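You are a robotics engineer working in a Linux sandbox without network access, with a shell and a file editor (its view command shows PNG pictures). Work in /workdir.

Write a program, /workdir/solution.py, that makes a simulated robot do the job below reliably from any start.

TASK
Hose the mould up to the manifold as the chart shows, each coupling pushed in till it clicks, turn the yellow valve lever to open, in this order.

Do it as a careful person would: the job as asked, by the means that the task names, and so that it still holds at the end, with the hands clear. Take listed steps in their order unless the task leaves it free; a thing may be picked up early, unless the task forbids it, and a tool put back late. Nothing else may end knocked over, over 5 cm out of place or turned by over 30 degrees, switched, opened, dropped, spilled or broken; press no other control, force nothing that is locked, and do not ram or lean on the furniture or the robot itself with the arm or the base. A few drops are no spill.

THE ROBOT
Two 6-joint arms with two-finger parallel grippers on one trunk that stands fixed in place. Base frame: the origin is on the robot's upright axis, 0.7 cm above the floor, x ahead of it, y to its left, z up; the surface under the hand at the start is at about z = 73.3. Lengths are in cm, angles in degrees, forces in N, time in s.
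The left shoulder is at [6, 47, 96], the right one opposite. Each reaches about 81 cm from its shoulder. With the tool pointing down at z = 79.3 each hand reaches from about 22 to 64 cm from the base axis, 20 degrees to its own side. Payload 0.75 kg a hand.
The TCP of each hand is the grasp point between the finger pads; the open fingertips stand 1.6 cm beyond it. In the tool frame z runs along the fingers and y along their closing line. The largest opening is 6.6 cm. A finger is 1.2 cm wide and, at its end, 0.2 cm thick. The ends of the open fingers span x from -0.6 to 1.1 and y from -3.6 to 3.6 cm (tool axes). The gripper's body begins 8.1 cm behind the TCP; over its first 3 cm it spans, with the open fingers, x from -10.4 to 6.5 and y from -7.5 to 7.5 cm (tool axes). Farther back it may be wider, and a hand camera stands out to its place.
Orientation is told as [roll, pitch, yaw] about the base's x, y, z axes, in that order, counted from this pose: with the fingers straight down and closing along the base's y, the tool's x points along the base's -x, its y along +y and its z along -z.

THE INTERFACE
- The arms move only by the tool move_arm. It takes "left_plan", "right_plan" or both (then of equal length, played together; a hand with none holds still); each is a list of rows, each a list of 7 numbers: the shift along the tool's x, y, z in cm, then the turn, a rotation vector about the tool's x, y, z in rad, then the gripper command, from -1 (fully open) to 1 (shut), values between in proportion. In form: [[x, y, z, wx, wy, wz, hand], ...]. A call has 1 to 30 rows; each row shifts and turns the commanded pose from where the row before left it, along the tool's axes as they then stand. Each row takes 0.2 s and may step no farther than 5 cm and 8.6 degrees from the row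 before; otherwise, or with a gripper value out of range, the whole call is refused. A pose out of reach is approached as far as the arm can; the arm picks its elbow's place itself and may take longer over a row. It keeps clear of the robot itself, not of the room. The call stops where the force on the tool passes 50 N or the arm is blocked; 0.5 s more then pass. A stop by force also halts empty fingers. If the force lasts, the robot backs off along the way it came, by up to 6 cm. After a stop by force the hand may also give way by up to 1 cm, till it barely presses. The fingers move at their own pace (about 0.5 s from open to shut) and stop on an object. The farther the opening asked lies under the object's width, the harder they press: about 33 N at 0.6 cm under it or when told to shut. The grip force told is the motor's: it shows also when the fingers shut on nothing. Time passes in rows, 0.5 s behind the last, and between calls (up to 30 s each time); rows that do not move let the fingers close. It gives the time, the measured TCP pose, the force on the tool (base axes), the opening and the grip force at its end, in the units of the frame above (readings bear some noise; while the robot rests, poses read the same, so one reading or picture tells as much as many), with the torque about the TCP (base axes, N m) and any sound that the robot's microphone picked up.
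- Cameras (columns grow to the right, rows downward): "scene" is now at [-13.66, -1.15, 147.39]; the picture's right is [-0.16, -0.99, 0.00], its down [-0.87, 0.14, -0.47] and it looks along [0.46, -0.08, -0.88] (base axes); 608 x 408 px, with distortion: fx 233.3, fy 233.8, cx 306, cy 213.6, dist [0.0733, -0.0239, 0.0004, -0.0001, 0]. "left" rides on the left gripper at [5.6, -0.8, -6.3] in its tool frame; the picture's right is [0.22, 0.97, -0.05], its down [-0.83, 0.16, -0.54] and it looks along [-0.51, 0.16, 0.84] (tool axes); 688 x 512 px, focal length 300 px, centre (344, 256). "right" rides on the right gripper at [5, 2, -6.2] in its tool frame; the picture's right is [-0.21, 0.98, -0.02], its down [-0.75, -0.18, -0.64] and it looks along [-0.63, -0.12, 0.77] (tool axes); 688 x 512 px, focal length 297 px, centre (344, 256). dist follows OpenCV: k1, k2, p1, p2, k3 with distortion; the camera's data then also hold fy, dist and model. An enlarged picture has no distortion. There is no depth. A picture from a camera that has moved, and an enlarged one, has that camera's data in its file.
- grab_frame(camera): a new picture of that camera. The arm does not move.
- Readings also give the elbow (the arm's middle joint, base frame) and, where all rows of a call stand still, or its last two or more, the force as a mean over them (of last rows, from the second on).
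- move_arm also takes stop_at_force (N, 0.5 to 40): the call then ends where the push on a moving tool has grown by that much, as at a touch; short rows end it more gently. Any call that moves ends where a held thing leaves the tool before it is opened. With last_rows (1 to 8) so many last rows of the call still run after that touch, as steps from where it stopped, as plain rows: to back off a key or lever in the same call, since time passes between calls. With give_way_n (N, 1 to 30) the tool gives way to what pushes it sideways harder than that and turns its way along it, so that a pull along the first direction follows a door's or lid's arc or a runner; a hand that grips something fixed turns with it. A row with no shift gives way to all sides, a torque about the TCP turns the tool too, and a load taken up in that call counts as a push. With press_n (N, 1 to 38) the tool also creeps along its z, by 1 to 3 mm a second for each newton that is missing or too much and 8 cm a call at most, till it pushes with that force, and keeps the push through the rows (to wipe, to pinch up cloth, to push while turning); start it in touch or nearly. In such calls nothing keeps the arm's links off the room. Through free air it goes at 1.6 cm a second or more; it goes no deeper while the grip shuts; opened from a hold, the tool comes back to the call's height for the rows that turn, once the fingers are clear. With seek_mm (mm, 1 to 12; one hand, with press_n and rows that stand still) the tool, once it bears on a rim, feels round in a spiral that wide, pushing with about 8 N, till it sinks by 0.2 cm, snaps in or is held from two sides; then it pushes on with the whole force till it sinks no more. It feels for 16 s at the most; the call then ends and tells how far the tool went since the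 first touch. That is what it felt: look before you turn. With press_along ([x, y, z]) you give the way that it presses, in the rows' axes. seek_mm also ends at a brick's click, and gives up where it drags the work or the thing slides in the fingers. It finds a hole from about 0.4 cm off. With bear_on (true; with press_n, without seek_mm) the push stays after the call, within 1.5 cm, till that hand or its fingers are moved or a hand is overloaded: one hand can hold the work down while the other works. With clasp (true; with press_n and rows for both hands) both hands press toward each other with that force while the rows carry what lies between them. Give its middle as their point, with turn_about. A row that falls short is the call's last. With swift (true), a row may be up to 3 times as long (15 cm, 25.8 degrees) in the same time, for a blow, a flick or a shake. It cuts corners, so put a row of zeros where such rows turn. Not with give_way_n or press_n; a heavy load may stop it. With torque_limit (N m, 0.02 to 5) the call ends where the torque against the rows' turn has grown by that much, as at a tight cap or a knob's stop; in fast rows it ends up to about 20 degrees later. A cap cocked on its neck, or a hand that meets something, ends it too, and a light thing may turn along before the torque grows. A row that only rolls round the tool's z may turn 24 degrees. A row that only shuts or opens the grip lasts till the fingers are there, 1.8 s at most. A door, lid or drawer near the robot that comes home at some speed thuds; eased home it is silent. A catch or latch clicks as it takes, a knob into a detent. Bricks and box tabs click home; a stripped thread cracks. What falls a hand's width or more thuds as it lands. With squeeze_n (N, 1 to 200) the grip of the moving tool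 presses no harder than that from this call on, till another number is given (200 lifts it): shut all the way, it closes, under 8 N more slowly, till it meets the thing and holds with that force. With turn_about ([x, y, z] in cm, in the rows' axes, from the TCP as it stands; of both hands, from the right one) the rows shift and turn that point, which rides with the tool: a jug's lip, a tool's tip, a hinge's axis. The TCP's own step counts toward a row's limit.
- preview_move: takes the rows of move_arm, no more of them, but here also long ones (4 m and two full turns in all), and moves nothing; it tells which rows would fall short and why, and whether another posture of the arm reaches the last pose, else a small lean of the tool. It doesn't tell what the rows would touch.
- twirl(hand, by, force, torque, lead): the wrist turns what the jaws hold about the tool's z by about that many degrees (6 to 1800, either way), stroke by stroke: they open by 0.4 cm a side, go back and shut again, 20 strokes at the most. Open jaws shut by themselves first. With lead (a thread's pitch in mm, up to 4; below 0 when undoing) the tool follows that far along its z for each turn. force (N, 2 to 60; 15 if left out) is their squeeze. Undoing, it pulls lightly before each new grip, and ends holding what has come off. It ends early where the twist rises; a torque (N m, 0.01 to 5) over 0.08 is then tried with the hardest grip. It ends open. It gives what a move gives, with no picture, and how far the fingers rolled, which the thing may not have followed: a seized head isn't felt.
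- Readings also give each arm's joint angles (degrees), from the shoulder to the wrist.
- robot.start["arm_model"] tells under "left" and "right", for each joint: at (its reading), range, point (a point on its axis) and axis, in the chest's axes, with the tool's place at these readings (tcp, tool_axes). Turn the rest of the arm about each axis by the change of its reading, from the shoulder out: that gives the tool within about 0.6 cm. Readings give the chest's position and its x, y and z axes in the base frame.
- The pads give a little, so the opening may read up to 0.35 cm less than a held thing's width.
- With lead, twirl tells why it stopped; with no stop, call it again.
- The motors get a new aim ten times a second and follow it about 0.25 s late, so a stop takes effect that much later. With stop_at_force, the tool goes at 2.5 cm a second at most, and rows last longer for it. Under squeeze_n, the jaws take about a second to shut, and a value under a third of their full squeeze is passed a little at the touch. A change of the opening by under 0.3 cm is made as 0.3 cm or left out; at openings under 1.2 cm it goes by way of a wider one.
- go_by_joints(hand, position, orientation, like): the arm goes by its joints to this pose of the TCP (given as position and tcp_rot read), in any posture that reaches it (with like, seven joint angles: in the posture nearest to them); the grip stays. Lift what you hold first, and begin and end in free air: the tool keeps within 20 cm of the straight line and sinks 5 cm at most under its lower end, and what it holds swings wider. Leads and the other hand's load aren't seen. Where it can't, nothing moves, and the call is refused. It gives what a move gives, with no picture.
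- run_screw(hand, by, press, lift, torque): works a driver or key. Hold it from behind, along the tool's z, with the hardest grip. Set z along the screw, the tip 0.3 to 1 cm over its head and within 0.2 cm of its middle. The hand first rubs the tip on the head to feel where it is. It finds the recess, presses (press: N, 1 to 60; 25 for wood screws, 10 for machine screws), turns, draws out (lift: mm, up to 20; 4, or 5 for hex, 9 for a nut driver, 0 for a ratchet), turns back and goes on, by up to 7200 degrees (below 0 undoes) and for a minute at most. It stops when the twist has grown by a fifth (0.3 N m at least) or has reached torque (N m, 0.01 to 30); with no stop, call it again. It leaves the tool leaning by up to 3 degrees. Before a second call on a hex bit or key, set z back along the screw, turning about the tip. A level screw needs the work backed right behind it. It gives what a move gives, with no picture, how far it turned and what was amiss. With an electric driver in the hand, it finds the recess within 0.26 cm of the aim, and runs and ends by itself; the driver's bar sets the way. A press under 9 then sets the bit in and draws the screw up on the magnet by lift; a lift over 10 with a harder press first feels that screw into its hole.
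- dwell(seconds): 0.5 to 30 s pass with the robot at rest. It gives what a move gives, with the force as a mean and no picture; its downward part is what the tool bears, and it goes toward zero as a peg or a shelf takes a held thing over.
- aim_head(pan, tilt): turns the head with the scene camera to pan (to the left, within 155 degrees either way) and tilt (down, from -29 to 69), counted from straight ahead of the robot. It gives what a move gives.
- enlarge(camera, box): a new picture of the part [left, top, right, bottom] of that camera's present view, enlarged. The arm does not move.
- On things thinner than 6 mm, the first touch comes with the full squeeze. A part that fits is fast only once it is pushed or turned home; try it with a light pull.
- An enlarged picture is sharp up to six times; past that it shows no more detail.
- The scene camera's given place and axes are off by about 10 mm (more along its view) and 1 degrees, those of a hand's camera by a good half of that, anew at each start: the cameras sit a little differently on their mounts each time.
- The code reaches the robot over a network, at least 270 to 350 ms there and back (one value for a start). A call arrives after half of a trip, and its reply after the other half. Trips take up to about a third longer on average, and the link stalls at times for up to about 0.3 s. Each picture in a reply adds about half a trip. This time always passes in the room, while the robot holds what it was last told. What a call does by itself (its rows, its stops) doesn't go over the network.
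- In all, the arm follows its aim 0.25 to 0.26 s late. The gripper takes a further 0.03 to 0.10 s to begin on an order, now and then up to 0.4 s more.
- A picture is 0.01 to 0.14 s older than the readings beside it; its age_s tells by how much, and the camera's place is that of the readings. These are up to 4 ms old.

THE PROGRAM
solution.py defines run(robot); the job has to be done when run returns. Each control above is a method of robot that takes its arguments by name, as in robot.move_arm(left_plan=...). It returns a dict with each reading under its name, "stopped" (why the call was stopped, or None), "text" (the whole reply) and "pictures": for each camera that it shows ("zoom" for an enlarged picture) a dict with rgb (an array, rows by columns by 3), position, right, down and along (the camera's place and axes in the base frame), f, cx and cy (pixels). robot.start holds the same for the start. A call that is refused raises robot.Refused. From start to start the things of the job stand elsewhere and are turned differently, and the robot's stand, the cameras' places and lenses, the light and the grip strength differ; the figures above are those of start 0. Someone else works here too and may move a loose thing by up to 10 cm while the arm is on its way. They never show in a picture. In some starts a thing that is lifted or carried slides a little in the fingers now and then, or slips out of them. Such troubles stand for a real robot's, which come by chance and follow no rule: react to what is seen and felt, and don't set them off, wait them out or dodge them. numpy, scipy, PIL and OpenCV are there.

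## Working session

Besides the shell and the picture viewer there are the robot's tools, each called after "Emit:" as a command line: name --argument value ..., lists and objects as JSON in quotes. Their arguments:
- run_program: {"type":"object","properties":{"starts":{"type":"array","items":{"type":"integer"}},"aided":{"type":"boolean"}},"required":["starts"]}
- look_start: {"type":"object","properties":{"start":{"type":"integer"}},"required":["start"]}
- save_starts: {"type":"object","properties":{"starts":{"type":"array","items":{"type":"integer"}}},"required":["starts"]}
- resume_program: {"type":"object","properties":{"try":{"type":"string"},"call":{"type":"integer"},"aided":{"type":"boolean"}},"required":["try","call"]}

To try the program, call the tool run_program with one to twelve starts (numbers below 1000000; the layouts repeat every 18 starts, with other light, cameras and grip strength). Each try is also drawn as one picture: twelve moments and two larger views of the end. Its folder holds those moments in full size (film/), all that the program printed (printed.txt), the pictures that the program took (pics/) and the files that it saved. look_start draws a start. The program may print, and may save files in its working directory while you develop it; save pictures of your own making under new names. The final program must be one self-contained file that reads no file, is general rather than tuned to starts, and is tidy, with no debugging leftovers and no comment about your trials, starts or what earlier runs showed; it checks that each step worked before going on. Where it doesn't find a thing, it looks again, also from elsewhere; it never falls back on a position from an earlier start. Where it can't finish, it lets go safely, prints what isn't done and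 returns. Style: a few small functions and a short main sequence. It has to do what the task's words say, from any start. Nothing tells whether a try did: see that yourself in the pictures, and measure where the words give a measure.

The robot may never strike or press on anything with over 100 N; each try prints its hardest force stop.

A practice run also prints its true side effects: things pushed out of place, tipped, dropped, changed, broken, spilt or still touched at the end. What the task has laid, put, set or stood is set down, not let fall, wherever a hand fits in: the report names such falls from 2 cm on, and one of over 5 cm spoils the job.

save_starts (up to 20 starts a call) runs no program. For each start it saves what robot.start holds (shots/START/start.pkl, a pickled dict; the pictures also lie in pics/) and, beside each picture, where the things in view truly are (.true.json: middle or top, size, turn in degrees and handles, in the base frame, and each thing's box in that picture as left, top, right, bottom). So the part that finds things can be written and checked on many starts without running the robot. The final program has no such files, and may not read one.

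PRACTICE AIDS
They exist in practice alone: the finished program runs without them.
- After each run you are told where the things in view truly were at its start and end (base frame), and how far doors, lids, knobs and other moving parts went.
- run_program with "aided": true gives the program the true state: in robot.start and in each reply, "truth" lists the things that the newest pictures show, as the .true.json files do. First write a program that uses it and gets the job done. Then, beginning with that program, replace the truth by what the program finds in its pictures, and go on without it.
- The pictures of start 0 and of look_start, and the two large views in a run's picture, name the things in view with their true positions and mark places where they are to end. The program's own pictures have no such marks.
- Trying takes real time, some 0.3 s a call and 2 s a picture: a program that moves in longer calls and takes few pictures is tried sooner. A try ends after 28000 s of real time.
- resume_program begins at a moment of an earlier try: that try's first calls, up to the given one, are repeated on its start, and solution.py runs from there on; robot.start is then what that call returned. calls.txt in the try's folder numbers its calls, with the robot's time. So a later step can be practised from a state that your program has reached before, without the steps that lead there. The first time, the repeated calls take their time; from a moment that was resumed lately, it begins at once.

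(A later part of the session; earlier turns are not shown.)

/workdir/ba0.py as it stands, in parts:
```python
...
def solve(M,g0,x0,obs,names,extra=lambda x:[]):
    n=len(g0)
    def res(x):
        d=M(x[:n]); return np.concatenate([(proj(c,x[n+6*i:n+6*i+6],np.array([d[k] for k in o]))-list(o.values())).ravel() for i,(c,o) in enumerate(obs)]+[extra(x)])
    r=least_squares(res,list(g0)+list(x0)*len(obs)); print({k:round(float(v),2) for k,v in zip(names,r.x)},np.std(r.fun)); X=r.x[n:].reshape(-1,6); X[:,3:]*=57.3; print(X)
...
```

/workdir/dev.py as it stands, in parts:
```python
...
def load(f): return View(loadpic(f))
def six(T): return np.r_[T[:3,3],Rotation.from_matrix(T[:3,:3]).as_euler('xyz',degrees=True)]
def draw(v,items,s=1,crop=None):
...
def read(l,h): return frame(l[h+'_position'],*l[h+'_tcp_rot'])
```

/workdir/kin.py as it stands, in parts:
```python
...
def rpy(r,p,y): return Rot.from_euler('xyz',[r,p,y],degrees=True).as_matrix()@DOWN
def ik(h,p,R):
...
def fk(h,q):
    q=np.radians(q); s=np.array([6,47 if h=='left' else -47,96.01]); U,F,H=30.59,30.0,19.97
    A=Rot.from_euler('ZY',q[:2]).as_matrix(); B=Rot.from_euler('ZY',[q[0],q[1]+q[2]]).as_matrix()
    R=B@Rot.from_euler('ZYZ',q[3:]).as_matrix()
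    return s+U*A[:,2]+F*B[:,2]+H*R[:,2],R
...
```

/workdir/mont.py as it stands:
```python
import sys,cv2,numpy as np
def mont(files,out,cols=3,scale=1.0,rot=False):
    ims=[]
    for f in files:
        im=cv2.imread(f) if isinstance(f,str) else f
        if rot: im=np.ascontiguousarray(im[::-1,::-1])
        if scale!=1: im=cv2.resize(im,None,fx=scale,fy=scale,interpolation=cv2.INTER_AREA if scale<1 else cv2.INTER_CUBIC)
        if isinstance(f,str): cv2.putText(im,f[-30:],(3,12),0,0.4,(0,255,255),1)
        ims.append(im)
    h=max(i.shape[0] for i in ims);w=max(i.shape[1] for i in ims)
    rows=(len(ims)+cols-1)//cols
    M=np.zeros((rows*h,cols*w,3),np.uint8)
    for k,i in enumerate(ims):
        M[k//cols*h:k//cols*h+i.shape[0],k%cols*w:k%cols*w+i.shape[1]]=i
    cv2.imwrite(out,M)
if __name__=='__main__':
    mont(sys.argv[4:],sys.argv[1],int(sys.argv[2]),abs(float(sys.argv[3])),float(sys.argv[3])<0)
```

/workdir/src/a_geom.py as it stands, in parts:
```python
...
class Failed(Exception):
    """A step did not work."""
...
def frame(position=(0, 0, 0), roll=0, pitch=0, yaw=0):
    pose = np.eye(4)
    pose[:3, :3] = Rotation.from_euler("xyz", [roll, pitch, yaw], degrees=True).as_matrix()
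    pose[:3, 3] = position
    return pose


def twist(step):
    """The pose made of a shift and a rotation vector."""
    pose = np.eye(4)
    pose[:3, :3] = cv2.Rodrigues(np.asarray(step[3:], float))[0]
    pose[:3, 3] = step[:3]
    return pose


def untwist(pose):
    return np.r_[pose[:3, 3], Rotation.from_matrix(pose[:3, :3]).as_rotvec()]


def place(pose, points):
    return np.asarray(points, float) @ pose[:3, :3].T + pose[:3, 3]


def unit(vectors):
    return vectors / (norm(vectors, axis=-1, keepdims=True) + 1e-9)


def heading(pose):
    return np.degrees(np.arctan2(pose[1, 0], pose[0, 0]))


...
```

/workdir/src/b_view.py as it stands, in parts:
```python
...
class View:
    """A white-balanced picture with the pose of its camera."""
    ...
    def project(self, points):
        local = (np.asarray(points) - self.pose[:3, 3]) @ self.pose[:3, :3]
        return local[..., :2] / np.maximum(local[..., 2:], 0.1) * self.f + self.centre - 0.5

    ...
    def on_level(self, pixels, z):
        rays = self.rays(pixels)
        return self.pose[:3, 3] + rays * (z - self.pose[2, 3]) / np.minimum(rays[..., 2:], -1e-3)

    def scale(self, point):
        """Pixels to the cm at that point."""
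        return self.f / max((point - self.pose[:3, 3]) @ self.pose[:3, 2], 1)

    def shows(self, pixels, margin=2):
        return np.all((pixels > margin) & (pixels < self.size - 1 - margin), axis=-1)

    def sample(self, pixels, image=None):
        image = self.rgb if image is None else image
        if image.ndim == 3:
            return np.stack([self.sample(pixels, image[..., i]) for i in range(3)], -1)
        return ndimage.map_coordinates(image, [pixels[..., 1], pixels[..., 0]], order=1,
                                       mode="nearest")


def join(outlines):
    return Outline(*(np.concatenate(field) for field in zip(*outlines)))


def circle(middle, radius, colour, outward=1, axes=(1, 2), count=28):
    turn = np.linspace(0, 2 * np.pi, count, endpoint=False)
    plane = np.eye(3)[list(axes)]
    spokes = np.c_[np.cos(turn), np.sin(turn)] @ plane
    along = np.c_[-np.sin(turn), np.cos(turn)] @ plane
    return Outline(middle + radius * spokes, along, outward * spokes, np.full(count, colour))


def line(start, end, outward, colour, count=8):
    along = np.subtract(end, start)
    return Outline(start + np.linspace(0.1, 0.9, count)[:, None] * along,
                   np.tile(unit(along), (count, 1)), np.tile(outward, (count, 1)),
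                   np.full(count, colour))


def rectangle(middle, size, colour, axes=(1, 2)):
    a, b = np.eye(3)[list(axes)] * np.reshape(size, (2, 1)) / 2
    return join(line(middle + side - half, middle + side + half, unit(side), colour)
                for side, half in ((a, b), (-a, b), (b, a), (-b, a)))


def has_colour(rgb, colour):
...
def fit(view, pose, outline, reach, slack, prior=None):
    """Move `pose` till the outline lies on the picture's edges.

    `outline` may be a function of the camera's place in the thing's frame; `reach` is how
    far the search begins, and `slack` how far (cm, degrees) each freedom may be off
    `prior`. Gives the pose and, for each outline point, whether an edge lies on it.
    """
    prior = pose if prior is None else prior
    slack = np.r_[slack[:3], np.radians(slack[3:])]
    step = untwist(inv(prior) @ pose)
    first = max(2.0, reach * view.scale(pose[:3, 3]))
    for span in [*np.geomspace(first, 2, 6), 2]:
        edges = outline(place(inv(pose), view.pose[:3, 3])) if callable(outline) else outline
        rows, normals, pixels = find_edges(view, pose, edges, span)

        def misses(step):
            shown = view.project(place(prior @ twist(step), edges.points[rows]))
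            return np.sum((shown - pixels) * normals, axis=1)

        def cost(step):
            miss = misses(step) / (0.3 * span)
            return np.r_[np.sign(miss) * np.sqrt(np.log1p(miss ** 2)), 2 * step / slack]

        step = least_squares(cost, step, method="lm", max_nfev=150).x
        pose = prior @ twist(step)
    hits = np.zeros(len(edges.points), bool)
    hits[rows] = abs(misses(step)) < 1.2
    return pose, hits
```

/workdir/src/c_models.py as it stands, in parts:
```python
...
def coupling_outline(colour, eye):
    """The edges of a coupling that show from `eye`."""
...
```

View /workdir/tmp/a.png

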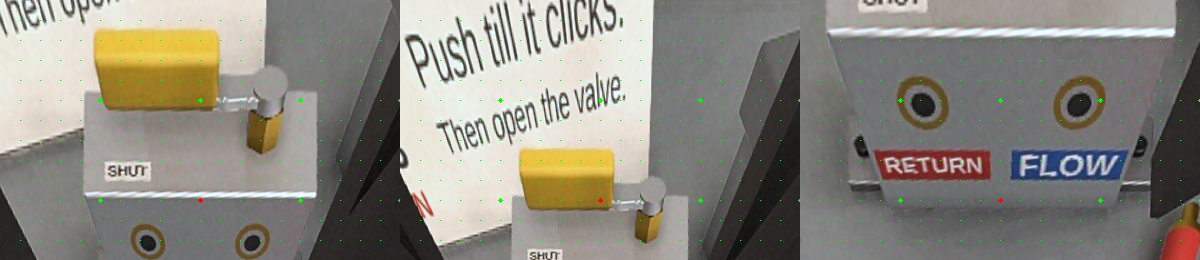

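```bash
cd /workdir; python - <<'E'
s=open('src/c_models.py').read()
s='''# ---------------------------------------------------------------- shapes of the things

PORT_HEIGHT = 5.5
SLEEVE_RADIUS = 0.9
COLLAR, TIP = 1.73, 2.99
# Cylinders (from, to, radius, colour): tip, collar, sleeve, ferrule and hose.
COUPLING = [(COLLAR, TIP, 0.41, "brass"), (1.24, COLLAR, 0.805, "brass"),
            (-1.24, 1.24, SLEEVE_RADIUS, None), (-2.2, -1.24, 0.6, "white"),
            (-4.2, -2.2, 0.45, "white")]
# Left to right, as on the chart: the block of each port and its y there.
PORTS = {"RETURN": ("manifold", 3.2), "FLOW": ("manifold", -3.2), "1": ("mould", 8.4),
         "2": ("mould", 2.8), "3": ("mould", -2.8), "4": ("mould", -8.4)}

# Spots are (point, look, weight) and serve the coarse search; the outline serves the fit.
Shape = namedtuple("Shape", "spots outline")


def ring(y):
    return join([circle((0, y, 0), 1.048, "brass"), circle((0, y, 0), 0.753, "brass", -1),
                 circle((0, y, 0), 0.478, "black")])


def mould_shape():
    spots, edges = [((8.5, 0, 5.1), "light", -0.5)], []
    for y in (PORTS[name][1] for name in "1234"):
        spots += [((1.44, y, 2.04), "light", 1), ((0, y, -2.8), "light", 1), ((0, y, 0), "brass", 3)]
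        edges += [ring(y), rectangle((0, y, -2.8), (2.02, 1.83), "white"),
                  rectangle((1.44, y, 2.04), (1.84, 2.02), "white", (0, 1))]
    spots += [((1.44, y, 2.04), "light", -1) for y in (-5.6, 0, 5.6)]
    for radius, weight in ((1.9, 0.4), (4.2, -0.4)):
        disc = circle((8.5, 0, 5.1), radius, "white", axes=(0, 1), count=6)
        spots += [(point, "light", weight) for point in disc.points]
    return Shape(spots, join(edges))


def manifold_shape():
    spots, edges = [((2.7, -3.2, 3), "brass", 1), ((2.7, 2.2, 4.6), "brass", 1)], []
    for y, colour in ((3.2, "red"), (-3.2, "blue")):
        spots += [((0, y + side, -2.8), colour, 1) for side in (-1.7, 0, 1.7)]
        spots += [((0, y, 0), "brass", 3)]
        edges += [ring(y), rectangle((0, y, -2.81), (5.4, 1.61), colour)]
    return Shape(spots, join(edges))


def fingers_shape():
    """The ends of the wide open fingers, in the hand's frame."""
    edges = []
    for side in (-1, 1):
        front, back = (0.05, 3.29 * side, -1.37), (-0.93, 3.29 * side, -1.37)
        edges += [line(front, (1.1, 3.575 * side, 1.63), (1, 0, 0), "black", 15),
                  line(back, front, (0, 0, -1), "black", 9),
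                  line((-0.93, 3.49 * side, -1.37), (-1.34, 4.35 * side, 0.63), (-1, 0, 0),
                       "black", 15)]
    edges = join(edges)
    spots = [(point - 0.25 * sign * out, "dark", sign) for sign in (-1, 1)
             for point, out in zip(edges.points[::3], edges.outward[::3])]
    return Shape(spots, edges)


SHAPES = {"mould": mould_shape(), "manifold": manifold_shape(), "fingers": fingers_shape()}


'''+s
open('src/c_models.py','w').write(s)
E
cat > src/d_find.py <<'E'
# ---------------------------------------------------------------- finding things

def blur(image, sigma):
    return cv2.GaussianBlur(image.astype(np.float32), (0, 0), sigma)


def look_map(view, look, sigma):
    """How much each part of the picture has that look, up to 1."""
    brightness = view.rgb.max(-1)
    if look == "light":
        level = np.log(view.rgb.min(-1) + 40)
        return np.clip((blur(level, sigma) - blur(level, 4 * sigma)) * 4, -0.3, 1)
    if look == "dark":
        return blur(brightness < 0.62 * np.percentile(brightness, 75), sigma)
    return blur(has_colour(blur(view.rgb, 0.7), look), sigma)


def grid(*spans):
    """All combinations of steps; a span is (half width, step)."""
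    steps = [np.arange(-round(half / step), round(half / step) + 1) * step for half, step in spans]
    return np.stack(np.meshgrid(*steps, indexing="ij"), -1).reshape(-1, len(spans))


def search(view, spots, maps, places, yaws):
    """The level pose, out of these places and yaws, where the spots look most as they should."""
    best = -np.inf, None
    for yaw in yaws:
        score = np.zeros(len(places))
        turn = frame(yaw=yaw)
        for point, look, weight in spots:
            pixels = np.rint(view.project(places + place(turn, point))).astype(int)
            shown = view.shows(pixels, 0)
            score[shown] += weight * maps[look][pixels[shown, 1], pixels[shown, 0]]
        if score.max() > best[0]:
            best = score.max(), frame(places[score.argmax()], yaw=yaw)
    return best


def coarse_pose(view, shape, places, yaws, grain=0.5):
    sigma = grain * view.scale(places.mean(0))
    maps = {look: look_map(view, look, sigma) for look in {spot[1] for spot in shape.spots}}
    return search(view, shape.spots, maps, places, yaws)[1]


def find_block(view, name, guess, span, tilt):
    """The pose of the mould or manifold near `guess`, or None."""
    shape = SHAPES[name]
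    places = guess[:3, 3] + grid((span, 0.4), (span, 0.4), (span, 1)) @ view.pose[:3, :3].T
    pose = coarse_pose(view, shape, places, heading(guess) + np.arange(-9, 10, 3))
    outline = shape.outline
    if unit(place(inv(pose), view.pose[:3, 3]))[0] > -0.25:
        outline = Outline(*(field[outline.points[:, 0] > 0.1] for field in outline))
    pose, hits = fit(view, pose, outline, 0.6, (3, 3, 3, tilt, tilt, 6))
    return pose if hits.mean() > 0.42 else None


def find_camera_mount(view):
    """The true pose of a hand's camera, given a view of its open fingers in the hand's frame."""
    shape = SHAPES["fingers"]
    places = grid((1.4, 0.1), (1.4, 0.1), (2.6, 0.2)) @ view.pose[:3, :3].T
    pose = coarse_pose(view, shape, places, [0], grain=0.08)
    pose, hits = fit(view, pose, shape.outline, 0.25, (2, 2, 2, 0.4, 0.4, 0.4))
    return inv(pose) @ view.pose if hits.mean() > 0.8 else None


def read_chart(view):
    """The ports of each hose, from the colour of the line under each of the chart's dots."""
    brass = has_colour(blur(view.rgb, 0.7), "brass")
    _, _, stats, dots = cv2.connectedComponentsWithStats(brass.astype(np.uint8))
    width, height, area = stats[:, 2:].T
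    dots = dots[(area > 12) & (area > 0.6 * width * height) & (width < 2 * height) & (width < 40)]
    dots = dots[np.argsort(dots[:, 0])]
    for first, last in combinations(dots, 2):
        along = last - first
        down = along[::-1] * [-1, 1]
        u, v = np.array([along, down]) @ (dots - first).T / (along @ along)
        row = dots[(abs(v) < 0.012) & (abs(u - 0.5) < 0.51)]
        if len(row) != len(PORTS):
            continue
        chart = {"blue": [], "black": [], "red": []}
        for port, dot in zip(PORTS, row):
            rgb = view.sample(dot + 0.06 * down + np.linspace(-0.04, 0.04, 41)[:, None] * along)
            ink = rgb[rgb.min(1).argmin()]
            chart[next((c for c in ("red", "blue") if has_colour(ink, c)), "black")].append(port)
        if all(len(ports) == 2 for ports in chart.values()):
            return chart
    return None


def blobs(mask, least):
    _, _, stats, middles = cv2.connectedComponentsWithStats(mask.astype(np.uint8))
    return middles[1:][stats[1:, 4] >= least]


def find_couplings(view, colour, height, leeway):
    """The couplings of that colour that lie about level near that height, the clearest first."""
    look = "dark" if colour == "black" else colour
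    spots = [((x, y, 0), look, 1 / 6) for x in (-0.6, 0, 0.6) for y in (-0.55, 0.55)]
    spots += [((0, y, 0), look, -0.15) for y in (-1.5, 1.5)]
    spots += [((x, 0, z), "brass", 0.35) for x, z in ((1.55, 0.75), (2.2, 0.3), (2.7, 0.1))]
    spots += [((-1.9, 0, 0.55), look, -0.2), ((0, 0, 0), "brass", -1)]
    middle = view.on_level(view.size / 2, height)
    maps = {k: look_map(view, k, 0.12 * view.scale(middle)) for k in (look, "brass")}
    found = []
    for tip in view.on_level(blobs(maps["brass"] > 0.4, 0.3 * view.scale(middle) ** 2), height):
        places = tip + grid((3, 0.25), (3, 0.25), (0, 1))
        score, pose = search(view, spots, maps, places, range(0, 360, 12))
        if score < 1:
            continue
        pose, hits = fit(view, pose, lambda eye: coupling_outline(colour, eye), 0.45,
                         (5, 5, leeway, 0.1, 12, 20))
        if hits.mean() > 0.55:
            found.append((hits.mean(), pose))
    found = [pose for _, pose in sorted(found, key=lambda item: -item[0])]
    return [pose for i, pose in enumerate(found)
            if all(norm(pose[:3, 3] - other[:3, 3]) > 1.5 for other in found[:i])]


E
cat > t1.py <<'E'
from dev import *
import time
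ims=[]
for s in (1,2,6,8):
    F=sorted(glob.glob(f'runs/005_start{s}/pics/*zoom.png')); v=load(F[0]); t=time.time()
    print(s,read_chart(v))
    it=[]
    for n,yaws in(('manifold',range(-40,41,8)),('mould',range(-110,111,5))):
        T=coarse_pose(v,SHAPES[n],[55,-5,79]+grid((22,.7),(42,.7),(0,1)),yaws,.6); T2=find_block(v,n,T,1,1.5); print(n,six(T),T2 is not None and six(T2)); it.append((T if T2 is None else T2,SHAPES[n].outline,None))
    ims.append(draw(v,it)); print(time.time()-t); t=time.time()
    for f in F[1:]:
        v=load(f)
        print({c:[six(T)[[0,1,2,4,5]].round(1).tolist() for T in find_couplings(v,c,it[0][0][2,3]-4.6,1)] for c in('black','red','blue')})
    print(time.time()-t)
mont(ims,'tmp/a.png',2)
E
python t1.py
```

```text
1 {'blue': ['FLOW', '1'], 'black': ['2', '3'], 'red': ['RETURN', '4']}
manifold [ 57.1   9.   79.    0.    0.  -24. ] False
mould [ 51.5 -14.8  79.    0.    0.    0. ] [ 51.74 -14.71  78.35   0.     0.79  -0.06]
1.0382568836212158
{'black': [[45.2, 15.9, 73.7, 3.5, 6.8], [46.5, 25.3, 73.7, 3.3, 1.3]], 'red': [[43.1, 10.5, 73.9, 3.6, -7.7]], 'blue': []}
{'black': [], 'red': [[38.0, -17.6, 73.7, 2.1, -36.0]], 'blue': [[32.1, -30.3, 73.4, 2.7, -70.3], [41.7, -23.6, 74.4, 0.0, -84.0]]}
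2.8459596633911133
2 {'blue': ['FLOW', '1'], 'black': ['2', '3'], 'red': ['RETURN', '4']}
manifold [ 59.2  -1.5  79.    0.    0.  -24. ] False
mould [ 54.3 -26.   79.    0.    0.  -10. ] [ 52.17 -24.96  81.23  -0.07  -0.33  -9.06]
0.9145445823669434
{'black': [[50.5, 11.4, 74.3, 0.8, 23.0], [45.0, 23.0, 74.1, 0.6, 32.4]], 'red': [[40.9, 5.2, 74.4, 1.4, 9.4]], 'blue': []}
{'black': [], 'red': [[32.9, -23.3, 74.4, 1.2, -25.0]], 'blue': [[37.7, -36.5, 74.0, 0.5, 38.3], [47.4, -46.9, 74.3, 0.3, 41.7]]}
3.640517234802246
6 {'blue': ['FLOW', '1'], 'black': ['2', '3'], 'red': ['RETURN', '4']}
manifold [ 54.3   7.6  79.    0.    0.  -16. ] False
mould [53.6  7.6 79.   0.   0.  -5. ] False
0.96840500831604
{'black': [[38.5, 19.0, 73.3, 3.5, -26.6], [40.3, 13.1, 73.6, 5.0, -2.4]], 'red': [[37.8, 4.8, 73.6, 5.0, 11.0]], 'blue': []}
{'black': [], 'red': [[38.4, -19.8, 73.6, 5.1, -8.4]], 'blue': [[32.3, -42.6, 73.8, 2.9, -38.2], [36.0, -25.9, 73.7, 3.5, -27.8]]}
2.195976734161377
8 {'blue': ['FLOW', '1'], 'black': ['2', '3'], 'red': ['RETURN', '4']}
manifold [51.5 13.2 79.   0.   0.   8. ] [52.11 13.16 78.21  0.    0.    5.  ]
mould [ 57.1  -5.7  79.    0.    0.  -55. ] [ 55.89  -5.5   79.94   0.87   0.64 -54.86]
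0.9811339378356934
{'black': [[43.5, 24.8, 73.4, 0.6, -6.2], [44.3, 39.0, 73.4, -0.1, 17.5]], 'red': [[43.7, -8.1, 73.1, 1.1, 35.8], [37.5, 11.0, 73.4, 1.1, 15.1]], 'blue': []}
{'black': [], 'red': [[43.7, -8.1, 73.1, 0.8, 36.0]], 'blue': [[44.0, -23.7, 73.2, 1.2, 15.6], [51.4, -38.6, 73.1, 0.9, 4.5]]}
2.477898359298706
```

```bash
cd /workdir; python - <<'E'
s=open('src/b_view.py').read()
a=s.index('        def misses(step):'); b=s.index('    hits = np.zeros')
s=s[:a]+'''        def misses(step):
            shown = view.project(place(prior @ twist(step), edges.points[rows]))
            return np.sum((shown - pixels) * normals, axis=1)

        slope = np.transpose([misses(step + d) - misses(step) for d in 1e-4 * np.eye(6)]) * 1e4
        for _ in range(6):
            miss = misses(step)
            weighted = slope.T / ((0.3 * span) ** 2 + miss ** 2)
            step = step - np.linalg.solve(weighted @ slope + np.diag(stiffness),
                                          weighted @ miss + stiffness * step)
        pose = prior @ twist(step)
'''+s[b:]
s=s.replace("slack = np.r_[slack[:3], np.radians(slack[3:])]","stiffness = 4 / np.r_[slack[:3], np.radians(slack[3:])] ** 2")
open('src/b_view.py','w').write(s)
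s=open('src/c_models.py').read()
s=s.replace('"brass", 3)','"ring", 1)')
open('src/c_models.py','w').write(s)
s=open('src/d_find.py').read()
s=s.replace('''    if look == "dark":''','''    if look == "ring":
        return np.interp(look_map(view, "brass", sigma), [0, 0.15, 0.45, 0.7], [0, 1, 1, 0])
    if look == "dark":''')
open('src/d_find.py','w').write(s)
E
python t1.py | grep -v black
```

```text
manifold [ 38.2 -21.1  79.    0.    0.   24. ] False
mould [ 51.5 -14.8  79.    0.    0.    0. ] [ 51.74 -14.71  78.35   0.     0.79  -0.06]
1.026968240737915
1.9846036434173584
manifold [52.2 -1.5 79.   0.   0.  -8. ] [50.41 -1.04 81.19 -0.08 -0.49 -3.45]
mould [ 54.3 -26.   79.    0.    0.  -10. ] [ 52.17 -24.96  81.23  -0.07  -0.33  -9.06]
1.0088372230529785
2.601951837539673
manifold [ 36.1 -21.8  79.    0.    0.  -24. ] False
mould [ 59.2 -19.   79.    0.    0.   75. ] [ 58.99 -19.66  78.99   0.77   0.01  71.65]
0.9974336624145508
1.5642964839935303
manifold [51.5 13.2 79.   0.   0.   8. ] [50.5  12.86 80.02  0.6  -0.21  5.59]
mould [ 57.1  -5.7  79.    0.    0.  -55. ] [ 55.89  -5.5   79.94   0.87   0.64 -54.86]
1.0177810192108154
1.7740671634674072
```

```bash
cd /workdir; cat > idk.py <<'E'
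from kin import *
L=pickle.load(open('runs/004_start0/log.pkl','rb'))
np.set_printoptions(precision=2,suppress=True,linewidth=200)
A=[];B=[]
for h,tag,cmd,l in L:
    if tag[:2]!='id': continue
    q=ik(h,np.array(l[h+'_position']),rpy(*l[h+'_tcp_rot'])); qc=ik(h,*cmd); p,R=fk(h,q)
    J=[]
    for d in np.eye(6)*.01:
        p2,R2=fk(h,q+d); J.append(np.r_[(p2-p)/100,Rot.from_matrix(R2@R.T).as_rotvec()]/np.radians(.01))
    A.append(qc-q); B.append(-np.array(J)@np.r_[l[h+'_wrist_force'],l[h+'_torque']])
A=np.array(A);B=np.array(B)
for j in range(6): print(j,np.polyfit(A[:,j],B[:,j],1),np.corrcoef(A[:,j],B[:,j])[0,1].round(2),np.percentile(A[:,j],[10,90]),np.percentile(B[:,j],[10,90]))
E
python idk.py
```

```text
0 [ 0.61 -0.09] 0.26 [-0.12  0.2 ] [-0.5   0.31]
1 [1.48 0.21] 0.63 [-1.22  0.43] [-2.39  1.89]
2 [ 4.89 -0.69] 0.76 [-0.33  0.75] [-3.28  3.69]
3 [0.3  0.04] 0.53 [-0.43  0.09] [-0.17  0.14]
4 [1.17 0.58] 0.21 [-0.46  0.1 ] [-1.8   2.48]
5 [-0.   -0.01] -0.01 [-0.17  0.52] [-0.06  0.07]
```

```bash
cd /workdir; cat >> idk.py <<'E'
X=np.c_[A[:,[1,2,4]],np.ones(len(A))]
for j in(1,2,4):
    c=np.linalg.lstsq(X,B[:,j],rcond=None)[0]; print(j,c,(X@c-B[:,j]).std())
P=np.array([np.r_[cmd[0]-l[h+'_position']] for h,tag,cmd,l in L if tag[:2]=='id'])
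Q=np.array([ik(h,np.array(l[h+'_position']),rpy(*l[h+'_tcp_rot'])) for h,tag,cmd,l in L if tag[:2]=='id'])
print(np.c_[np.diff(Q,axis=0,prepend=Q[:1])[:,[1,2,4]],A[:,[1,2,4]],B[:,[1,2,4]],P][:26])
E
python idk.py | tail -29
```

```text
1 [ 1.35  2.71  1.52 -0.07] 0.502128067301364
2 [-1.33  5.18  3.81 -0.42] 1.1548715367339104
4 [-1.33  2.62  2.31 -0.21] 0.5066254058822762
[[ 0.    0.    0.   -0.24 -0.35  0.   -2.27 -2.86 -0.89  0.11  0.28  0.39]
 [ 0.66  0.51  0.46  0.48  0.65 -0.45  2.05  1.73  0.24 -0.3  -0.17 -0.68]
 [-0.51  0.38  0.08 -1.1   0.82 -0.39 -0.31  3.77  2.82 -0.16 -0.06  0.51]
 [ 0.03 -0.98 -0.56  0.04 -0.31 -0.41 -1.02 -2.81 -1.7   0.29  0.16  0.15]
 [-0.05  1.74  0.01 -0.03  0.85 -0.37  1.58  2.32  1.08 -0.3  -0.27 -0.38]
 [ 0.03 -2.11 -0.26 -0.04  0.38 -0.6  -0.76 -3.39 -1.83 -0.03  0.02 -0.12]
 [ 1.15  1.97 -0.26  0.31  0.81 -0.2   1.91  1.75  0.69 -0.26 -0.47 -0.62]
 [-0.23 -0.44 -0.92 -1.11 -0.38 -0.31 -3.2  -1.49 -0.11  0.31  0.48  1.11]
 [-0.    0.44  1.38  0.38  0.37  0.26  1.39  1.38  0.62 -0.14 -0.43 -0.47]
 [-0.34 -0.49 -1.31 -1.33 -0.15 -0.37 -2.37 -0.2   0.49  0.35  0.31  1.18]
 [-0.1  -0.98 -0.05 -1.08 -0.25 -0.11 -2.16 -1.02  0.01  0.23  0.32  1.04]
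 [ 0.6   0.58  0.21  0.55 -0.    0.67  2.49  2.08  0.7  -0.08 -0.4  -0.46]
 [ 0.24  0.08  0.55  0.35  0.32  0.09  0.87 -0.47 -0.42 -0.26 -0.18 -0.44]
 [-0.01  0.33  0.02 -1.12  0.76 -0.2  -0.03  3.52  2.48 -0.17 -0.09  0.54]
 [ 0.02  0.18 -1.24 -0.32  0.44 -0.2   0.71  2.29  1.07 -0.1  -0.11  0.06]
 [-0.03 -1.32  2.38  0.41 -0.33  0.01 -0.7  -3.32 -1.8   0.06  0.11 -0.17]
 [ 0.06  1.85 -1.18  0.37  0.45 -0.31  1.89  1.89  0.41 -0.16 -0.2  -0.49]
 [-0.02 -1.03 -0.27  0.24 -0.39 -0.15 -0.88 -3.26 -1.68  0.2   0.16  0.01]
 [ 0.07  0.71  0.35 -0.41 -0.06  0.33  0.29  3.03  1.82  0.1  -0.09  0.35]
 [ 0.03  0.55  0.45 -1.1   0.33  0.24 -0.33  3.69  2.74  0.02 -0.11  0.71]
 [-0.18  0.11 -1.36 -1.17  0.33 -0.15 -0.85  3.16  2.19  0.04  0.07  0.78]
 [-0.38 -2.24  0.94 -1.41  0.05 -0.11 -2.92 -1.9  -0.06  0.22  0.16  1.15]
 [-0.08  0.03  0.69 -0.32  0.51 -0.11  0.49  1.41  0.96 -0.01 -0.3   0.02]
 [-0.03  0.96  0.06 -0.87  0.35 -0.07  0.17  3.86  2.32 -0.1   0.06  0.54]
 [ 0.31 -0.9  -0.96  0.44 -0.28 -0.41 -0.73 -3.67 -2.4   0.2   0.11 -0.2 ]
 [ 0.03 -0.07 -0.42 -1.23 -0.11 -0.41 -2.58 -1.04  0.01  0.3   0.33  1.1 ]]
```

```bash
cd /workdir; python - <<'E'
s=open('src/c_models.py').read()
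s=s.replace('''    spots, edges = [((2.7, -3.2, 3), "brass", 1), ((2.7, 2.2, 4.6), "brass", 1)], []
''','''    spots, edges = [((2.7, y, 4.6), "brass", 1.5) for y in (0.7, 2, 3.3)], []
    spots += [((2.7, -3.2, 3), "ring", 1), ((1, 3.8, 2.1), "light", 1)]
''')
open('src/c_models.py','w').write(s)
s=open('src/d_find.py').read()
s=s.replace('''def find_camera_mount''','''def find_block_anywhere(view, name):
    places = BENCH_MIDDLE + grid((28, 0.7), (45, 0.7), (0, 1))
    for _ in range(3):
        guess = coarse_pose(view, SHAPES[name], places, range(-115, 116, 5), grain=0.6)
        pose = find_block(view, name, guess, 1, 1)
        if pose is not None:
            return pose
        places = places[norm(places - guess[:3, 3], axis=1) > 4]
    return None


def find_camera_mount''')
s=s.replace('''def blur(''','''BENCH_MIDDLE = np.array([52.0, 0, 79])


def blur(''',1)
open('src/d_find.py','w').write(s)
E
cat > src/e_arm.py <<'E'
# ---------------------------------------------------------------- the arms

OPEN = 6.6


class Arm:
    """One arm. Its hand's frame lies at the TCP: x away from the camera, z up the fingers."""

    def __init__(self, robot, side):
        self.robot, self.side, self.reply = robot, side, robot.start
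        model = robot.start["arm_model"][side]
        points = np.array(model["point"])
        self.shoulder = points[1] + robot.start["chest position"]
        self.links = norm(np.diff([points[1], points[3], points[5], model["tcp"]], axis=0), axis=1)
        self.home = frame((27, np.sign(self.shoulder[1]) * 52, 108))
        self.aim, self.jaws = self.pose(), OPEN
        self.given_mount = inv(self.aim) @ View(robot.start["pictures"][side]).pose
        self.mount = self.given_mount
        # How far each joint trails its command when it turns down, and when it turns up.
        self.lag = np.radians([[-0.1, -0.9, -0.3, -0.3, -0.35, -0.2], [0.1, 0.35, 0.5, 0.1, 0.1, 0.2]])

    def __getitem__(self, reading):
        return self.reply[f"{self.side}_{reading}"]

    def pose(self):
        return frame(self["position"], *self["tcp_rot"])

    def joints(self, pose):
        upper, fore, hand = self.links
        wrist = pose[:3, 3] + hand * pose[:3, 2] - self.shoulder
        far = norm(wrist)
        waist = np.arctan2(wrist[1], wrist[0])
        shoulder = np.arccos(wrist[2] / far) - np.arccos(
            np.clip((upper ** 2 + far ** 2 - fore ** 2) / (2 * upper * far), -1, 1))
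        elbow = np.arccos(np.clip((far ** 2 - upper ** 2 - fore ** 2) / (2 * upper * fore), -1, 1))
        forearm = Rotation.from_euler("ZY", [waist, shoulder + elbow]).as_matrix()
        rest = Rotation.from_matrix(forearm.T @ pose[:3, :3] * [-1, 1, -1])
        return np.r_[waist, shoulder, elbow, rest.as_euler("ZYZ")]

    def pose_at(self, joints):
        turns = [Rotation.from_euler("ZY", [joints[0], sum(joints[1:k])]) for k in (2, 3)]
        turns.append(turns[1] * Rotation.from_euler("ZYZ", joints[3:]))
        pose = frame(self.shoulder + self.links @ [turn.apply((0, 0, 1)) for turn in turns])
        pose[:3, :3] = turns[2].as_matrix() * [-1, 1, -1]
        return pose

    def move(self, *poses, step=3.0, rest=1):
        """Lead the commanded pose straight through these poses."""
        rows = []
        for pose in poses:
            way = untwist(inv(self.aim) @ pose)
            count = int(max(norm(way[:3]) / step, norm(way[3:]) / np.radians(2.4 * step))) + 1
            for i in range(count):
                rows.append(np.r_[way[:3] @ twist(way * i / count)[:3, :3], way[3:]] / count)
            self.aim = pose
        rows = [[*map(float, row * np.tile([-1, 1, -1], 2)), float(1 - 2 * self.jaws / OPEN)]
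                for row in rows + [np.zeros(6)] * rest]
        for i in range(0, len(rows), 30):
            self.reply = self.robot.move_arm(**{f"{self.side}_plan": rows[i:i + 30]})
            if self.reply["stopped"]:
                raise Failed(f"the {self.side} arm was stopped: {self.reply['stopped']}")

    def nudge(self, pose):
        """Go to a near pose, leading each joint by what its friction holds it back."""
        before, goal = self.joints(self.pose()), self.joints(pose)
        due = abs(goal - before) > np.radians([0.03, 0.04, 0.05, 0.15, 0.1, 0.3])
        up, each = (goal > before).astype(int), np.arange(6)
        aim = np.where(due, goal + self.lag[up, each], self.joints(self.aim))
        self.move(self.pose_at(aim), step=0.6, rest=2)
        after = self.joints(self.pose())
        learnt = self.lag[up, each] + np.clip(goal - after, -0.005, 0.005)
        self.lag[up[due], each[due]] = np.clip(learnt, -0.035, 0.035)[due]

    def settle(self, pose, within, tries=6):
        for _ in range(tries):
            self.nudge(pose)
            if norm(self.pose()[:3, 3] - pose[:3, 3]) < within:
                return

    def grip(self, width):
        self.jaws = width
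        self.move()

    def look(self, point=None, width=None):
        """The camera's view, or its enlarged view of so many cm around a point."""
        camera = self.pose() @ self.mount
        view = take_view(self.robot, self.side, camera, point, width)
        view.pose = camera
        return view


def take_view(robot, name, camera, point, width):
    if point is None:
        return View(robot.grab_frame(camera=name)["pictures"][name])
    lens = View(robot.start["pictures"][name])
    lens.pose = camera
    half = lens.size / 2 * np.clip(width * lens.scale(point) / lens.size[0], 1 / 6, 0.95)
    middle = np.clip(lens.project(point), half, lens.size - half)
    box = [int(edge) for edge in np.r_[middle - half, middle + half]]
    return View(robot.enlarge(camera=name, box=box)["pictures"]["zoom"])


E
cat > devwrap.py <<'E'


import pickle as _pk
class _Spy:
    def __init__(s,r): s._r=r; s.start=r.start; s.Refused=r.Refused; s.log=[]; s.last=r.start; s.n=0; s.truth=r.start.get('truth')
    def __getattr__(s,name):
        f=getattr(s._r,name)
        def g(**k):
            r=f(**k); s.n+=1
            slim=lambda d:{a:b for a,b in d.items() if a not in('pictures','arm_model')}
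            if 'time' in r: s.last=r
            if r.get('pictures'): s.truth=r.get('truth'); s.log.append((k['camera'],'pic',k,{**slim(s.last),'truth':s.truth,'n':s.n}))
            else: s.log.append((name,'call',k,{**slim(r),'n':s.n}))
            return r
        return g
_run=run
def run(robot):
    global SPY
    SPY=_Spy(robot); np.set_printoptions(precision=2,suppress=True,linewidth=200)
    try: _run(SPY)
    finally:
        _pk.dump(SPY.log,open('log.pkl','wb')); _pk.dump(_notes,open('notes.pkl','wb'))
        open('notes.txt','w').write('\n'.join(' '.join(str(six(x) if getattr(x,'shape',0)==(4,4) else round(x,2) if isinstance(x,float) else x) for x in n) for n in _notes)+'\n')
_notes=[]
def six(T): return np.r_[T[:3,3],Rotation.from_matrix(T[:3,:3]).as_euler('xyz',degrees=True)]
def note(*a): _notes.append((SPY.n,*a))
E
cat > e4.py <<'E'
def run(robot):
    arms=[Arm(robot,s) for s in('left','right')]
    for a in arms:
        v=View(robot.start['pictures'][a.side]); v.pose=a.given_mount; a.mount=find_camera_mount(v); note('mount',a.side,a.mount)
        a.move(a.home)
    robot.aim_head(pan=-4,tilt=52)
    cam=take_view(robot,'scene',None,None,None).pose
    v=take_view(robot,'scene',cam,np.array([55,5,80.]),125); print(read_chart(v))
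    B={n:find_block_anywhere(v,n) for n in('manifold','mould')}
    for n in B:
        B[n]=find_block(take_view(robot,'scene',cam,B[n][:3,3],40),n,B[n],1,2); note('scene',n,B[n])
    for y in(22,-26): take_view(robot,'scene',cam,np.array([41,y,75.]),62)
    for a,sg in zip(arms,(1,-1)):
        for n,views in (('manifold',[([-15,sg*5,8],(-sg*10,-20,-sg*20)),([-8,0,3],(-sg*20,-15,0)),([-13,-sg*2,6],(-sg*20,-25,sg*15)),([-18,sg*16,5],(0,-20,-sg*35)),([-20,0,5],(0,-15,0))]),
                        ('mould',[([-12,0,12],(0,-10,0)),([-8,5,4],(5,-15,0)),([-8,-5,4],(0,-15,0))])):
            if n=='mould' and sg==1: continue
            F=frame(B[n][:3,3],yaw=heading(B[n]))
            for p,o in views:
                T=F@frame(p,*o)
                if a.joints(T)[2]<.25: continue
                a.move(frame((0,0,6))@a.aim,frame((0,0,6))@T,T,rest=3); note('hand',a.side,n,a.pose(),find_block(a.look(),n,F,4,8))
        a.move(frame((0,0,12))@a.aim,a.home)
E
cat > build.sh <<'E'
#!/bin/bash
cat src/[a-y]_*.py $1 devwrap.py > solution.py
E
chmod +x build.sh; ./build.sh e4.py; python t1.py | grep manif
```

```text
manifold [50.8  9.  79.   0.   0.   8. ] [50.46  9.07 78.94  0.04  0.24  1.62]
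manifold [52.9 -0.8 79.   0.   0.   0. ] [50.44 -1.04 81.16 -0.03 -0.48 -3.36]
manifold [48.   7.6 79.   0.   0.   0. ] [48.38  7.43 78.38 -0.43 -0.16  0.41]
manifold [51.5 13.2 79.   0.   0.   8. ] [50.41 12.84 80.12  0.61 -0.25  5.58]
```

Emit:
run_program --starts '[3,4,7]' --aided true

```text
start 3: the program ran to its end; ended at 71 s after 31 calls; force stops 0; side effects: none; picture: runs/006_start3/film.png
truly, at the start (base frame, cm): black hose middle [28.6, 33.7, 73.7]; black coupling middle [36.6, 26.3, 74.1], turned -155.0 degrees; black coupling middle [31.8, 23.6, 74.1], turned -138.0 degrees; red hose middle [25.4, -1.6, 73.7]; red coupling middle [33.8, 7.4, 74.1], turned -100.0 degrees; red coupling middle [38.5, -4.8, 74.1], turned -51.0 degrees; blue hose middle [26.9, -23.5, 73.7]; blue coupling middle [35.9, -23.3, 74.1], turned -130.0 degrees; blue coupling middle [38.2, -28.6, 74.1], turned -91.0 degrees; yellow valve lever middle [51.6, 15.5, 83.2], turned to 0.0 degrees (shut 0.0, open 90.0); steel mould middle [57.0, -9.2, 78.5], turned -79.0 degrees
truly, at the end (base frame, cm): black hose middle [28.6, 33.7, 73.7]; black coupling middle [36.6, 26.3, 74.1], turned -155.0 degrees; black coupling middle [31.8, 23.6, 74.1], turned -138.0 degrees; red hose middle [25.4, -1.6, 73.7]; red coupling middle [33.8, 7.4, 74.1], turned -100.0 degrees; red coupling middle [38.5, -4.8, 74.1], turned -51.0 degrees; blue hose middle [26.9, -23.5, 73.7]; blue coupling middle [35.9, -23.3, 74.1], turned -130.0 degrees; blue coupling middle [38.2, -28.6, 74.1], turned -91.0 degrees; yellow valve lever middle [51.6, 15.5, 83.2], turned to 0.0 degrees (shut 0.0, open 90.0)
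truly, parts that move: yellow valve lever turns from 0 (shut) to 90 (open) degrees: 0 at the start, 0 to 0 on the way, 0 at the end
{'blue': ['FLOW', '1'], 'black': ['2', '3'], 'red': ['RETURN', '4']}

start 4: the program ran to its end; ended at 84 s after 37 calls; force stops 0; side effects: none; picture: runs/006_start4/film.png
truly, at the start (base frame, cm): black hose middle [31.3, 11.1, 74.6]; black coupling middle [42.6, 17.0, 74.9], turned -88.0 degrees; black coupling middle [40.1, 2.1, 74.9], turned -110.0 degrees; red hose middle [30.7, -18.4, 74.5]; red coupling middle [41.3, -5.2, 74.9], turned -73.0 degrees; red coupling middle [42.2, -25.7, 74.9], turned -67.0 degrees; blue hose middle [27.8, -25.3, 74.8]; blue coupling middle [40.3, -20.1, 74.9], turned -98.0 degrees; blue coupling middle [36.0, -35.5, 74.9], turned -108.0 degrees; yellow valve lever middle [52.6, 3.2, 84.0], turned to 0.0 degrees (shut 0.0, open 90.0)
truly, at the end (base frame, cm): black hose middle [31.3, 11.1, 74.6]; black coupling middle [42.6, 17.0, 74.9], turned -88.0 degrees; black coupling middle [40.1, 2.1, 74.9], turned -110.0 degrees; red hose middle [30.7, -18.4, 74.5]; red coupling middle [41.3, -5.2, 74.9], turned -73.0 degrees; red coupling middle [42.2, -25.7, 74.9], turned -67.0 degrees; blue hose middle [27.8, -25.3, 74.8]; blue coupling middle [40.3, -20.1, 74.9], turned -98.0 degrees; blue coupling middle [36.0, -35.5, 74.9], turned -108.0 degrees; yellow valve lever middle [52.6, 3.2, 84.0], turned to 0.0 degrees (shut 0.0, open 90.0); red tape gun middle [35.1, 76.1, 76.9], turned 9.0 degrees
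truly, parts that move: yellow valve lever turns from 0 (shut) to 90 (open) degrees: 0 at the start, 0 to 0 on the way, 0 at the end
{'blue': ['FLOW', '1'], 'black': ['2', '3'], 'red': ['RETURN', '4']}

start 7: the program ran to its end; ended at 88 s after 37 calls; force stops 0; side effects: none; picture: runs/006_start7/film.png
truly, at the start (base frame, cm): black hose middle [46.6, 13.4, 74.1]; black coupling middle [57.2, 16.6, 74.4], turned -102.0 degrees; black coupling middle [56.6, 7.3, 74.4], turned -96.0 degrees; red hose middle [27.1, -22.9, 74.0]; red coupling middle [32.0, -7.8, 74.4], turned -62.0 degrees; red coupling middle [42.3, -27.3, 74.4], turned -62.0 degrees; blue hose middle [25.0, -36.4, 74.2]; blue coupling middle [27.0, -23.3, 74.5], turned -43.0 degrees; blue coupling middle [39.2, -36.0, 74.4], turned -62.0 degrees; yellow valve lever middle [51.7, 0.0, 83.5], turned to 0.0 degrees (shut 0.0, open 90.0)
truly, at the end (base frame, cm): black hose middle [46.6, 13.4, 74.1]; black coupling middle [57.2, 16.6, 74.4], turned -102.0 degrees; black coupling middle [56.6, 7.3, 74.4], turned -96.0 degrees; red hose middle [27.1, -22.9, 74.0]; red coupling middle [32.0, -7.8, 74.4], turned -62.0 degrees; red coupling middle [42.3, -27.3, 74.4], turned -62.0 degrees; blue hose middle [25.0, -36.4, 74.2]; blue coupling middle [27.0, -23.3, 74.5], turned -43.0 degrees; blue coupling middle [39.2, -36.0, 74.4], turned -62.0 degrees; yellow valve lever middle [51.7, 0.0, 83.5], turned to 0.0 degrees (shut 0.0, open 90.0); red tape gun middle [37.7, 73.6, 76.4], turned 6.0 degrees
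truly, parts that move: yellow valve lever turns from 0 (shut) to 90 (open) degrees: 0 at the start, 0 to 0 on the way, 0 at the end
{'blue': ['FLOW', '1'], 'black': ['2', '3'], 'red': ['RETURN', '4']}
```

```bash
cd /workdir; cat runs/006_start{3,4,7}/notes.txt | cut -c1-150
cat > cal.py <<'E'
from dev import *
class R: pass
for s in(3,4,7):
    N=pickle.load(open(f'runs/006_start{s}/notes.pkl','rb')); r=R(); r.start=pickle.load(open(f'shots/{s}/start.pkl','rb'))
    for side in('left','right'):
        a=Arm(r,side); O=[(n[3],n[4],inv(n[4])@n[5]) for n in N if n[1]=='hand' and n[2]==side and n[5] is not None]
        S={n[2]:n[3] for n in N if n[1]=='scene'}
        for mode in('tool','joint'):
            def res(x):
                B={n:frame(S[n][:3,3]+x[12+4*i:15+4*i],yaw=heading(S[n])+x[15+4*i]) for i,n in enumerate(S)}
                e=np.array([untwist(inv(B[n])@a.pose_at(a.joints(H)+np.radians(x[:6]))@frame(x[6:9],*x[9:12])@M)*[1,1,1,57,57,57] for n,H,M in O])
                res.e=e;res.B=B
                return np.r_[(e/[.1,.1,.1,.5,.5,.5]).ravel(),x[:6]/(2 if mode=='joint' else .001),x[6:9]/(.1 if mode=='joint' else 1),x[9:12]/(.5 if mode=='joint' else 5),x[12:]/3]
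            x=least_squares(res,np.zeros(20)).x; print(s,side,mode,x[:6] if mode=='joint' else x[6:12],'rms',np.sqrt((res.e**2).mean(0)),six(res.B['manifold'])[[0,1,2,5]])
E
python cal.py
```

```text
0 mount left [ -4.49  -0.86   5.97 146.1    1.83 101.35]
1 mount right [ -5.04   0.57   7.   141.38  -1.42  77.34]
6 scene manifold [49.82 13.72 81.88 -0.1  -1.68 -6.27]
7 scene mould [ 51.02 -11.58  82.1   -0.72  -1.51  11.55]
11 hand left manifold [ 35.59  20.38  90.41 -10.3  -20.3  -26.2 ] [48.51 14.2  79.45  1.24 -2.28 -6.99]
13 hand left manifold [ 42.06  14.54  85.34 -20.2  -15.3   -6.2 ] [48.13 14.05 79.19  1.28 -2.04 -6.97]
15 hand left manifold [ 36.74  13.19  88.21 -20.4  -24.9    9.3 ] [47.83 12.79 79.69 -0.76 -2.07 -8.08]
17 hand left manifold [ 33.75  31.46  87.34  -0.2  -20.6  -40.9 ] [48.33 14.28 79.11  1.57 -2.15 -7.5 ]
19 hand left manifold [ 30.09  15.79  87.35  -0.5  -15.1   -5.8 ] [48.37 13.08 80.07 -0.39 -3.   -7.52]
22 hand right manifold [ 34.32  10.4   89.93   9.8  -19.9   13.8 ] [48.09 14.66 78.87  1.98  1.62 -7.4 ]
24 hand right manifold [ 30.22  -0.07  87.24   0.4  -20.4   28.5 ] [48.46 14.28 79.09  1.91  1.76 -8.02]
26 hand right mould [ 39.29 -13.82  94.73   0.6  -10.4   11.8 ] [ 49.23 -10.36  79.07   2.18   0.41   9.77]
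28 hand right mould [ 42.19  -8.1   86.68   5.6  -15.1   11.5 ] [ 49.21 -10.69  78.91   2.11   0.47   9.4 ]
30 hand right mould [ 44.13 -17.79  86.78   0.8  -15.3   11.6 ] [ 49.57 -10.63  79.27   2.17   0.14   9.38]
0 mount left [ -6.18  -1.79   7.57 139.32   4.9  106.07]
1 mount right [ -5.49   1.61   6.5  146.05  -2.47  71.41]
6 scene manifold [49.38  1.29 78.08 -0.38  0.57  3.95]
7 scene mould [ 49.1  -24.25  78.24  -0.36   0.72  12.99]
11 hand left manifold [ 34.13   5.07  86.65 -10.6  -20.   -15.7 ] [49.81  3.03 79.04  0.77  1.21  6.03]
13 hand left manifold [ 41.42   0.46  81.65 -20.3  -15.1    3.9 ] [49.66  2.59 79.28  0.77  1.35  6.17]
15 hand left manifold [ 36.52  -1.79  84.75 -20.8  -24.9   19.2 ] [49.79  2.97 79.34  0.33  0.35  6.68]
17 hand left manifold [ 30.35  15.89  83.81  -0.5  -20.5  -30.7 ] [50.54  3.22 78.89  0.77  1.07  6.02]
19 hand left manifold [ 29.48  -0.44  83.69  -0.7  -15.     4.  ] [49.81  3.25 79.44  0.97 -0.12  6.89]
22 hand right manifold [ 34.89  -4.58  86.38  10.2  -20.5   23.9 ] [50.03 -0.11 78.89  2.76  3.86 -0.35]
24 hand right manifold [ 41.54   1.01  81.52  20.   -15.4    3.8 ] [50.06  0.28 79.29  2.9   3.77 -0.51]
26 hand right manifold [ 36.23   2.41  84.59  20.2  -25.   -11.2 ] [49.58 -0.46 78.23  2.11  4.11 -0.79]
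28 hand right manifold [ 32.82 -15.74  83.65   0.1  -20.3   39.  ] [51.54 -0.79 79.28  2.52  3.57 -1.32]
30 hand right manifold [ 29.69   0.04  83.38   0.2  -15.2    3.8 ] [49.26 -0.52 77.88  1.81  3.71 -0.57]
32 hand right mould [ 37.6  -26.82  90.68   0.4  -10.3   12.8 ] [ 48.76 -24.32  79.25   4.31   2.47   8.35]
34 hand right mould [ 40.46 -20.97  82.73   5.4  -15.1   12.7 ] [ 49.05 -25.27  79.11   3.66   2.33   7.5 ]
36 hand right mould [ 42.52 -30.56  82.72   0.3  -15.3   12.9 ] [ 49.95 -25.12  79.8    3.85   1.45   7.28]
0 mount left [ -4.72  -1.7    5.83 147.48  -2.4  102.96]
1 mount right [ -5.41   1.33   6.6  146.66  -0.61  79.25]
6 scene manifold [49.52 -2.25 78.32 -0.94 -0.25  2.47]
7 scene mould [ 60.02 -26.22  78.64  -1.07   0.37  39.11]
11 hand left manifold [ 34.48   2.09  87.02 -10.5  -20.1  -17.1 ] [48.69 -1.25 79.04  0.56 -0.48  1.11]
13 hand left manifold [ 41.59  -2.86  81.95 -20.5  -15.1    2.5 ] [48.64 -1.21 79.09  0.78 -0.78  1.5 ]
15 hand left manifold [ 36.6   -4.93  84.99 -20.3  -24.8   17.6 ] [48.65 -1.18 79.08  0.88 -0.95  1.69]
17 hand left manifold [ 30.89  12.58  83.9   -0.9  -20.4  -32.2 ] [48.83 -1.35 78.99  0.53 -0.42  0.93]
19 hand left manifold [ 29.74  -3.22  83.99  -0.6  -15.     3.  ] [48.65 -1.28 79.08  0.94 -1.04  1.9 ]
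22 hand right manifold [ 34.97  -7.69  86.79  10.3  -20.3   22.3 ] [49.24 -2.5  78.39 -1.25  3.65 -2.05]
24 hand right manifold [ 41.67  -2.31  81.87  20.3  -15.5    2.5 ] [48.87 -2.2  78.97  0.16  2.3  -0.22]
26 hand right manifold [ 36.52  -0.69  84.92  20.6  -25.2  -12.9 ] [49.03 -2.84 78.81 -0.29  1.44 -1.17]
28 hand right manifold [ 32.54 -18.76  83.89   0.2  -20.5   37.2 ] [49.55 -2.74 78.54 -0.06  2.09 -0.62]
30 hand right manifold [ 29.77  -2.93  83.93   0.4  -15.3    2.4 ] [48.81 -2.83 78.73 -0.45  1.47 -0.82]
32 hand right mould [ 50.88 -33.89  91.1    0.3  -10.4   38.8 ] [ 58.39 -25.58  79.22   2.41   0.96  36.83]
34 hand right mould [ 50.79 -27.24  83.15   5.5  -15.4   39.  ] [ 58.59 -25.89  79.09   2.36   1.19  36.74]
36 hand right mould [ 57.22 -35.03  82.93   0.6  -15.4   38.9 ] [ 58.78 -25.66  79.5    2.53   0.81  36.81]
3 left tool [ 2.04  0.39 -1.71 -0.59  1.55  0.8 ] rms [0.14 0.24 0.37 1.38 0.77 0.51] [50.4  13.21 78.16 -7.11]
3 left joint [ 0.73 -0.04  0.28 -3.41  1.88  2.27] rms [0.02 0.03 0.03 0.06 0.1  0.13] [47.37 14.17 78.77 -6.83]
3 right tool [ 0.45  0.02  0.26 -1.84 -0.28  2.16] rms [0.03 0.07 0.03 0.12 0.14 0.27] [48.59 14.61 79.42 -6.39]
3 right joint [-0.21 -0.2   0.09 -1.61  1.01 -0.91] rms [0.01 0.01 0.02 0.17 0.09 0.06] [48.89 13.8  79.25 -6.95]
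4 left tool [-0.1   0.22  0.36 -1.36 -0.52 -2.31] rms [0.1  0.06 0.19 0.16 0.71 0.39] [49.75  2.56 79.67  3.86]
4 left joint [-0.24  0.33  0.04  0.03 -1.63  1.96] rms [0.05 0.04 0.05 0.08 0.28 0.28] [49.89  1.69 79.27  3.79]
4 right tool [-0.17  0.88 -0.09 -2.29 -2.23  4.85] rms [0.25 0.39 0.45 1.16 0.77 0.62] [49.81  1.14 79.6   2.5 ]
4 right joint [ 1.03  0.01  0.41 -5.27 -0.63 -0.56] rms [0.04 0.03 0.04 0.12 0.35 0.2 ] [50.25  0.82 79.66  3.66]
7 left tool [-0.05 -0.03 -0.   -0.75  0.49  0.26] rms [0.06 0.03 0.06 0.09 0.45 0.37] [48.59 -1.35 78.9   1.35]
7 left joint [ 0.24 -0.24  0.8  -0.29 -0.67 -0.23] rms [0.05 0.03 0.06 0.17 0.36 0.32] [48.69 -1.02 78.74  1.71]
7 right tool [-0.21  0.52  0.51 -0.72 -1.51  1.49] rms [0.12 0.19 0.14 1.31 0.7  0.55] [48.74 -2.13 79.62 -0.09]
7 right joint [ 0.31 -0.2   0.01 -1.58 -1.53 -0.7 ] rms [0.12 0.04 0.08 0.34 0.49 0.5 ] [49.4  -1.49 79.59  1.11]
```

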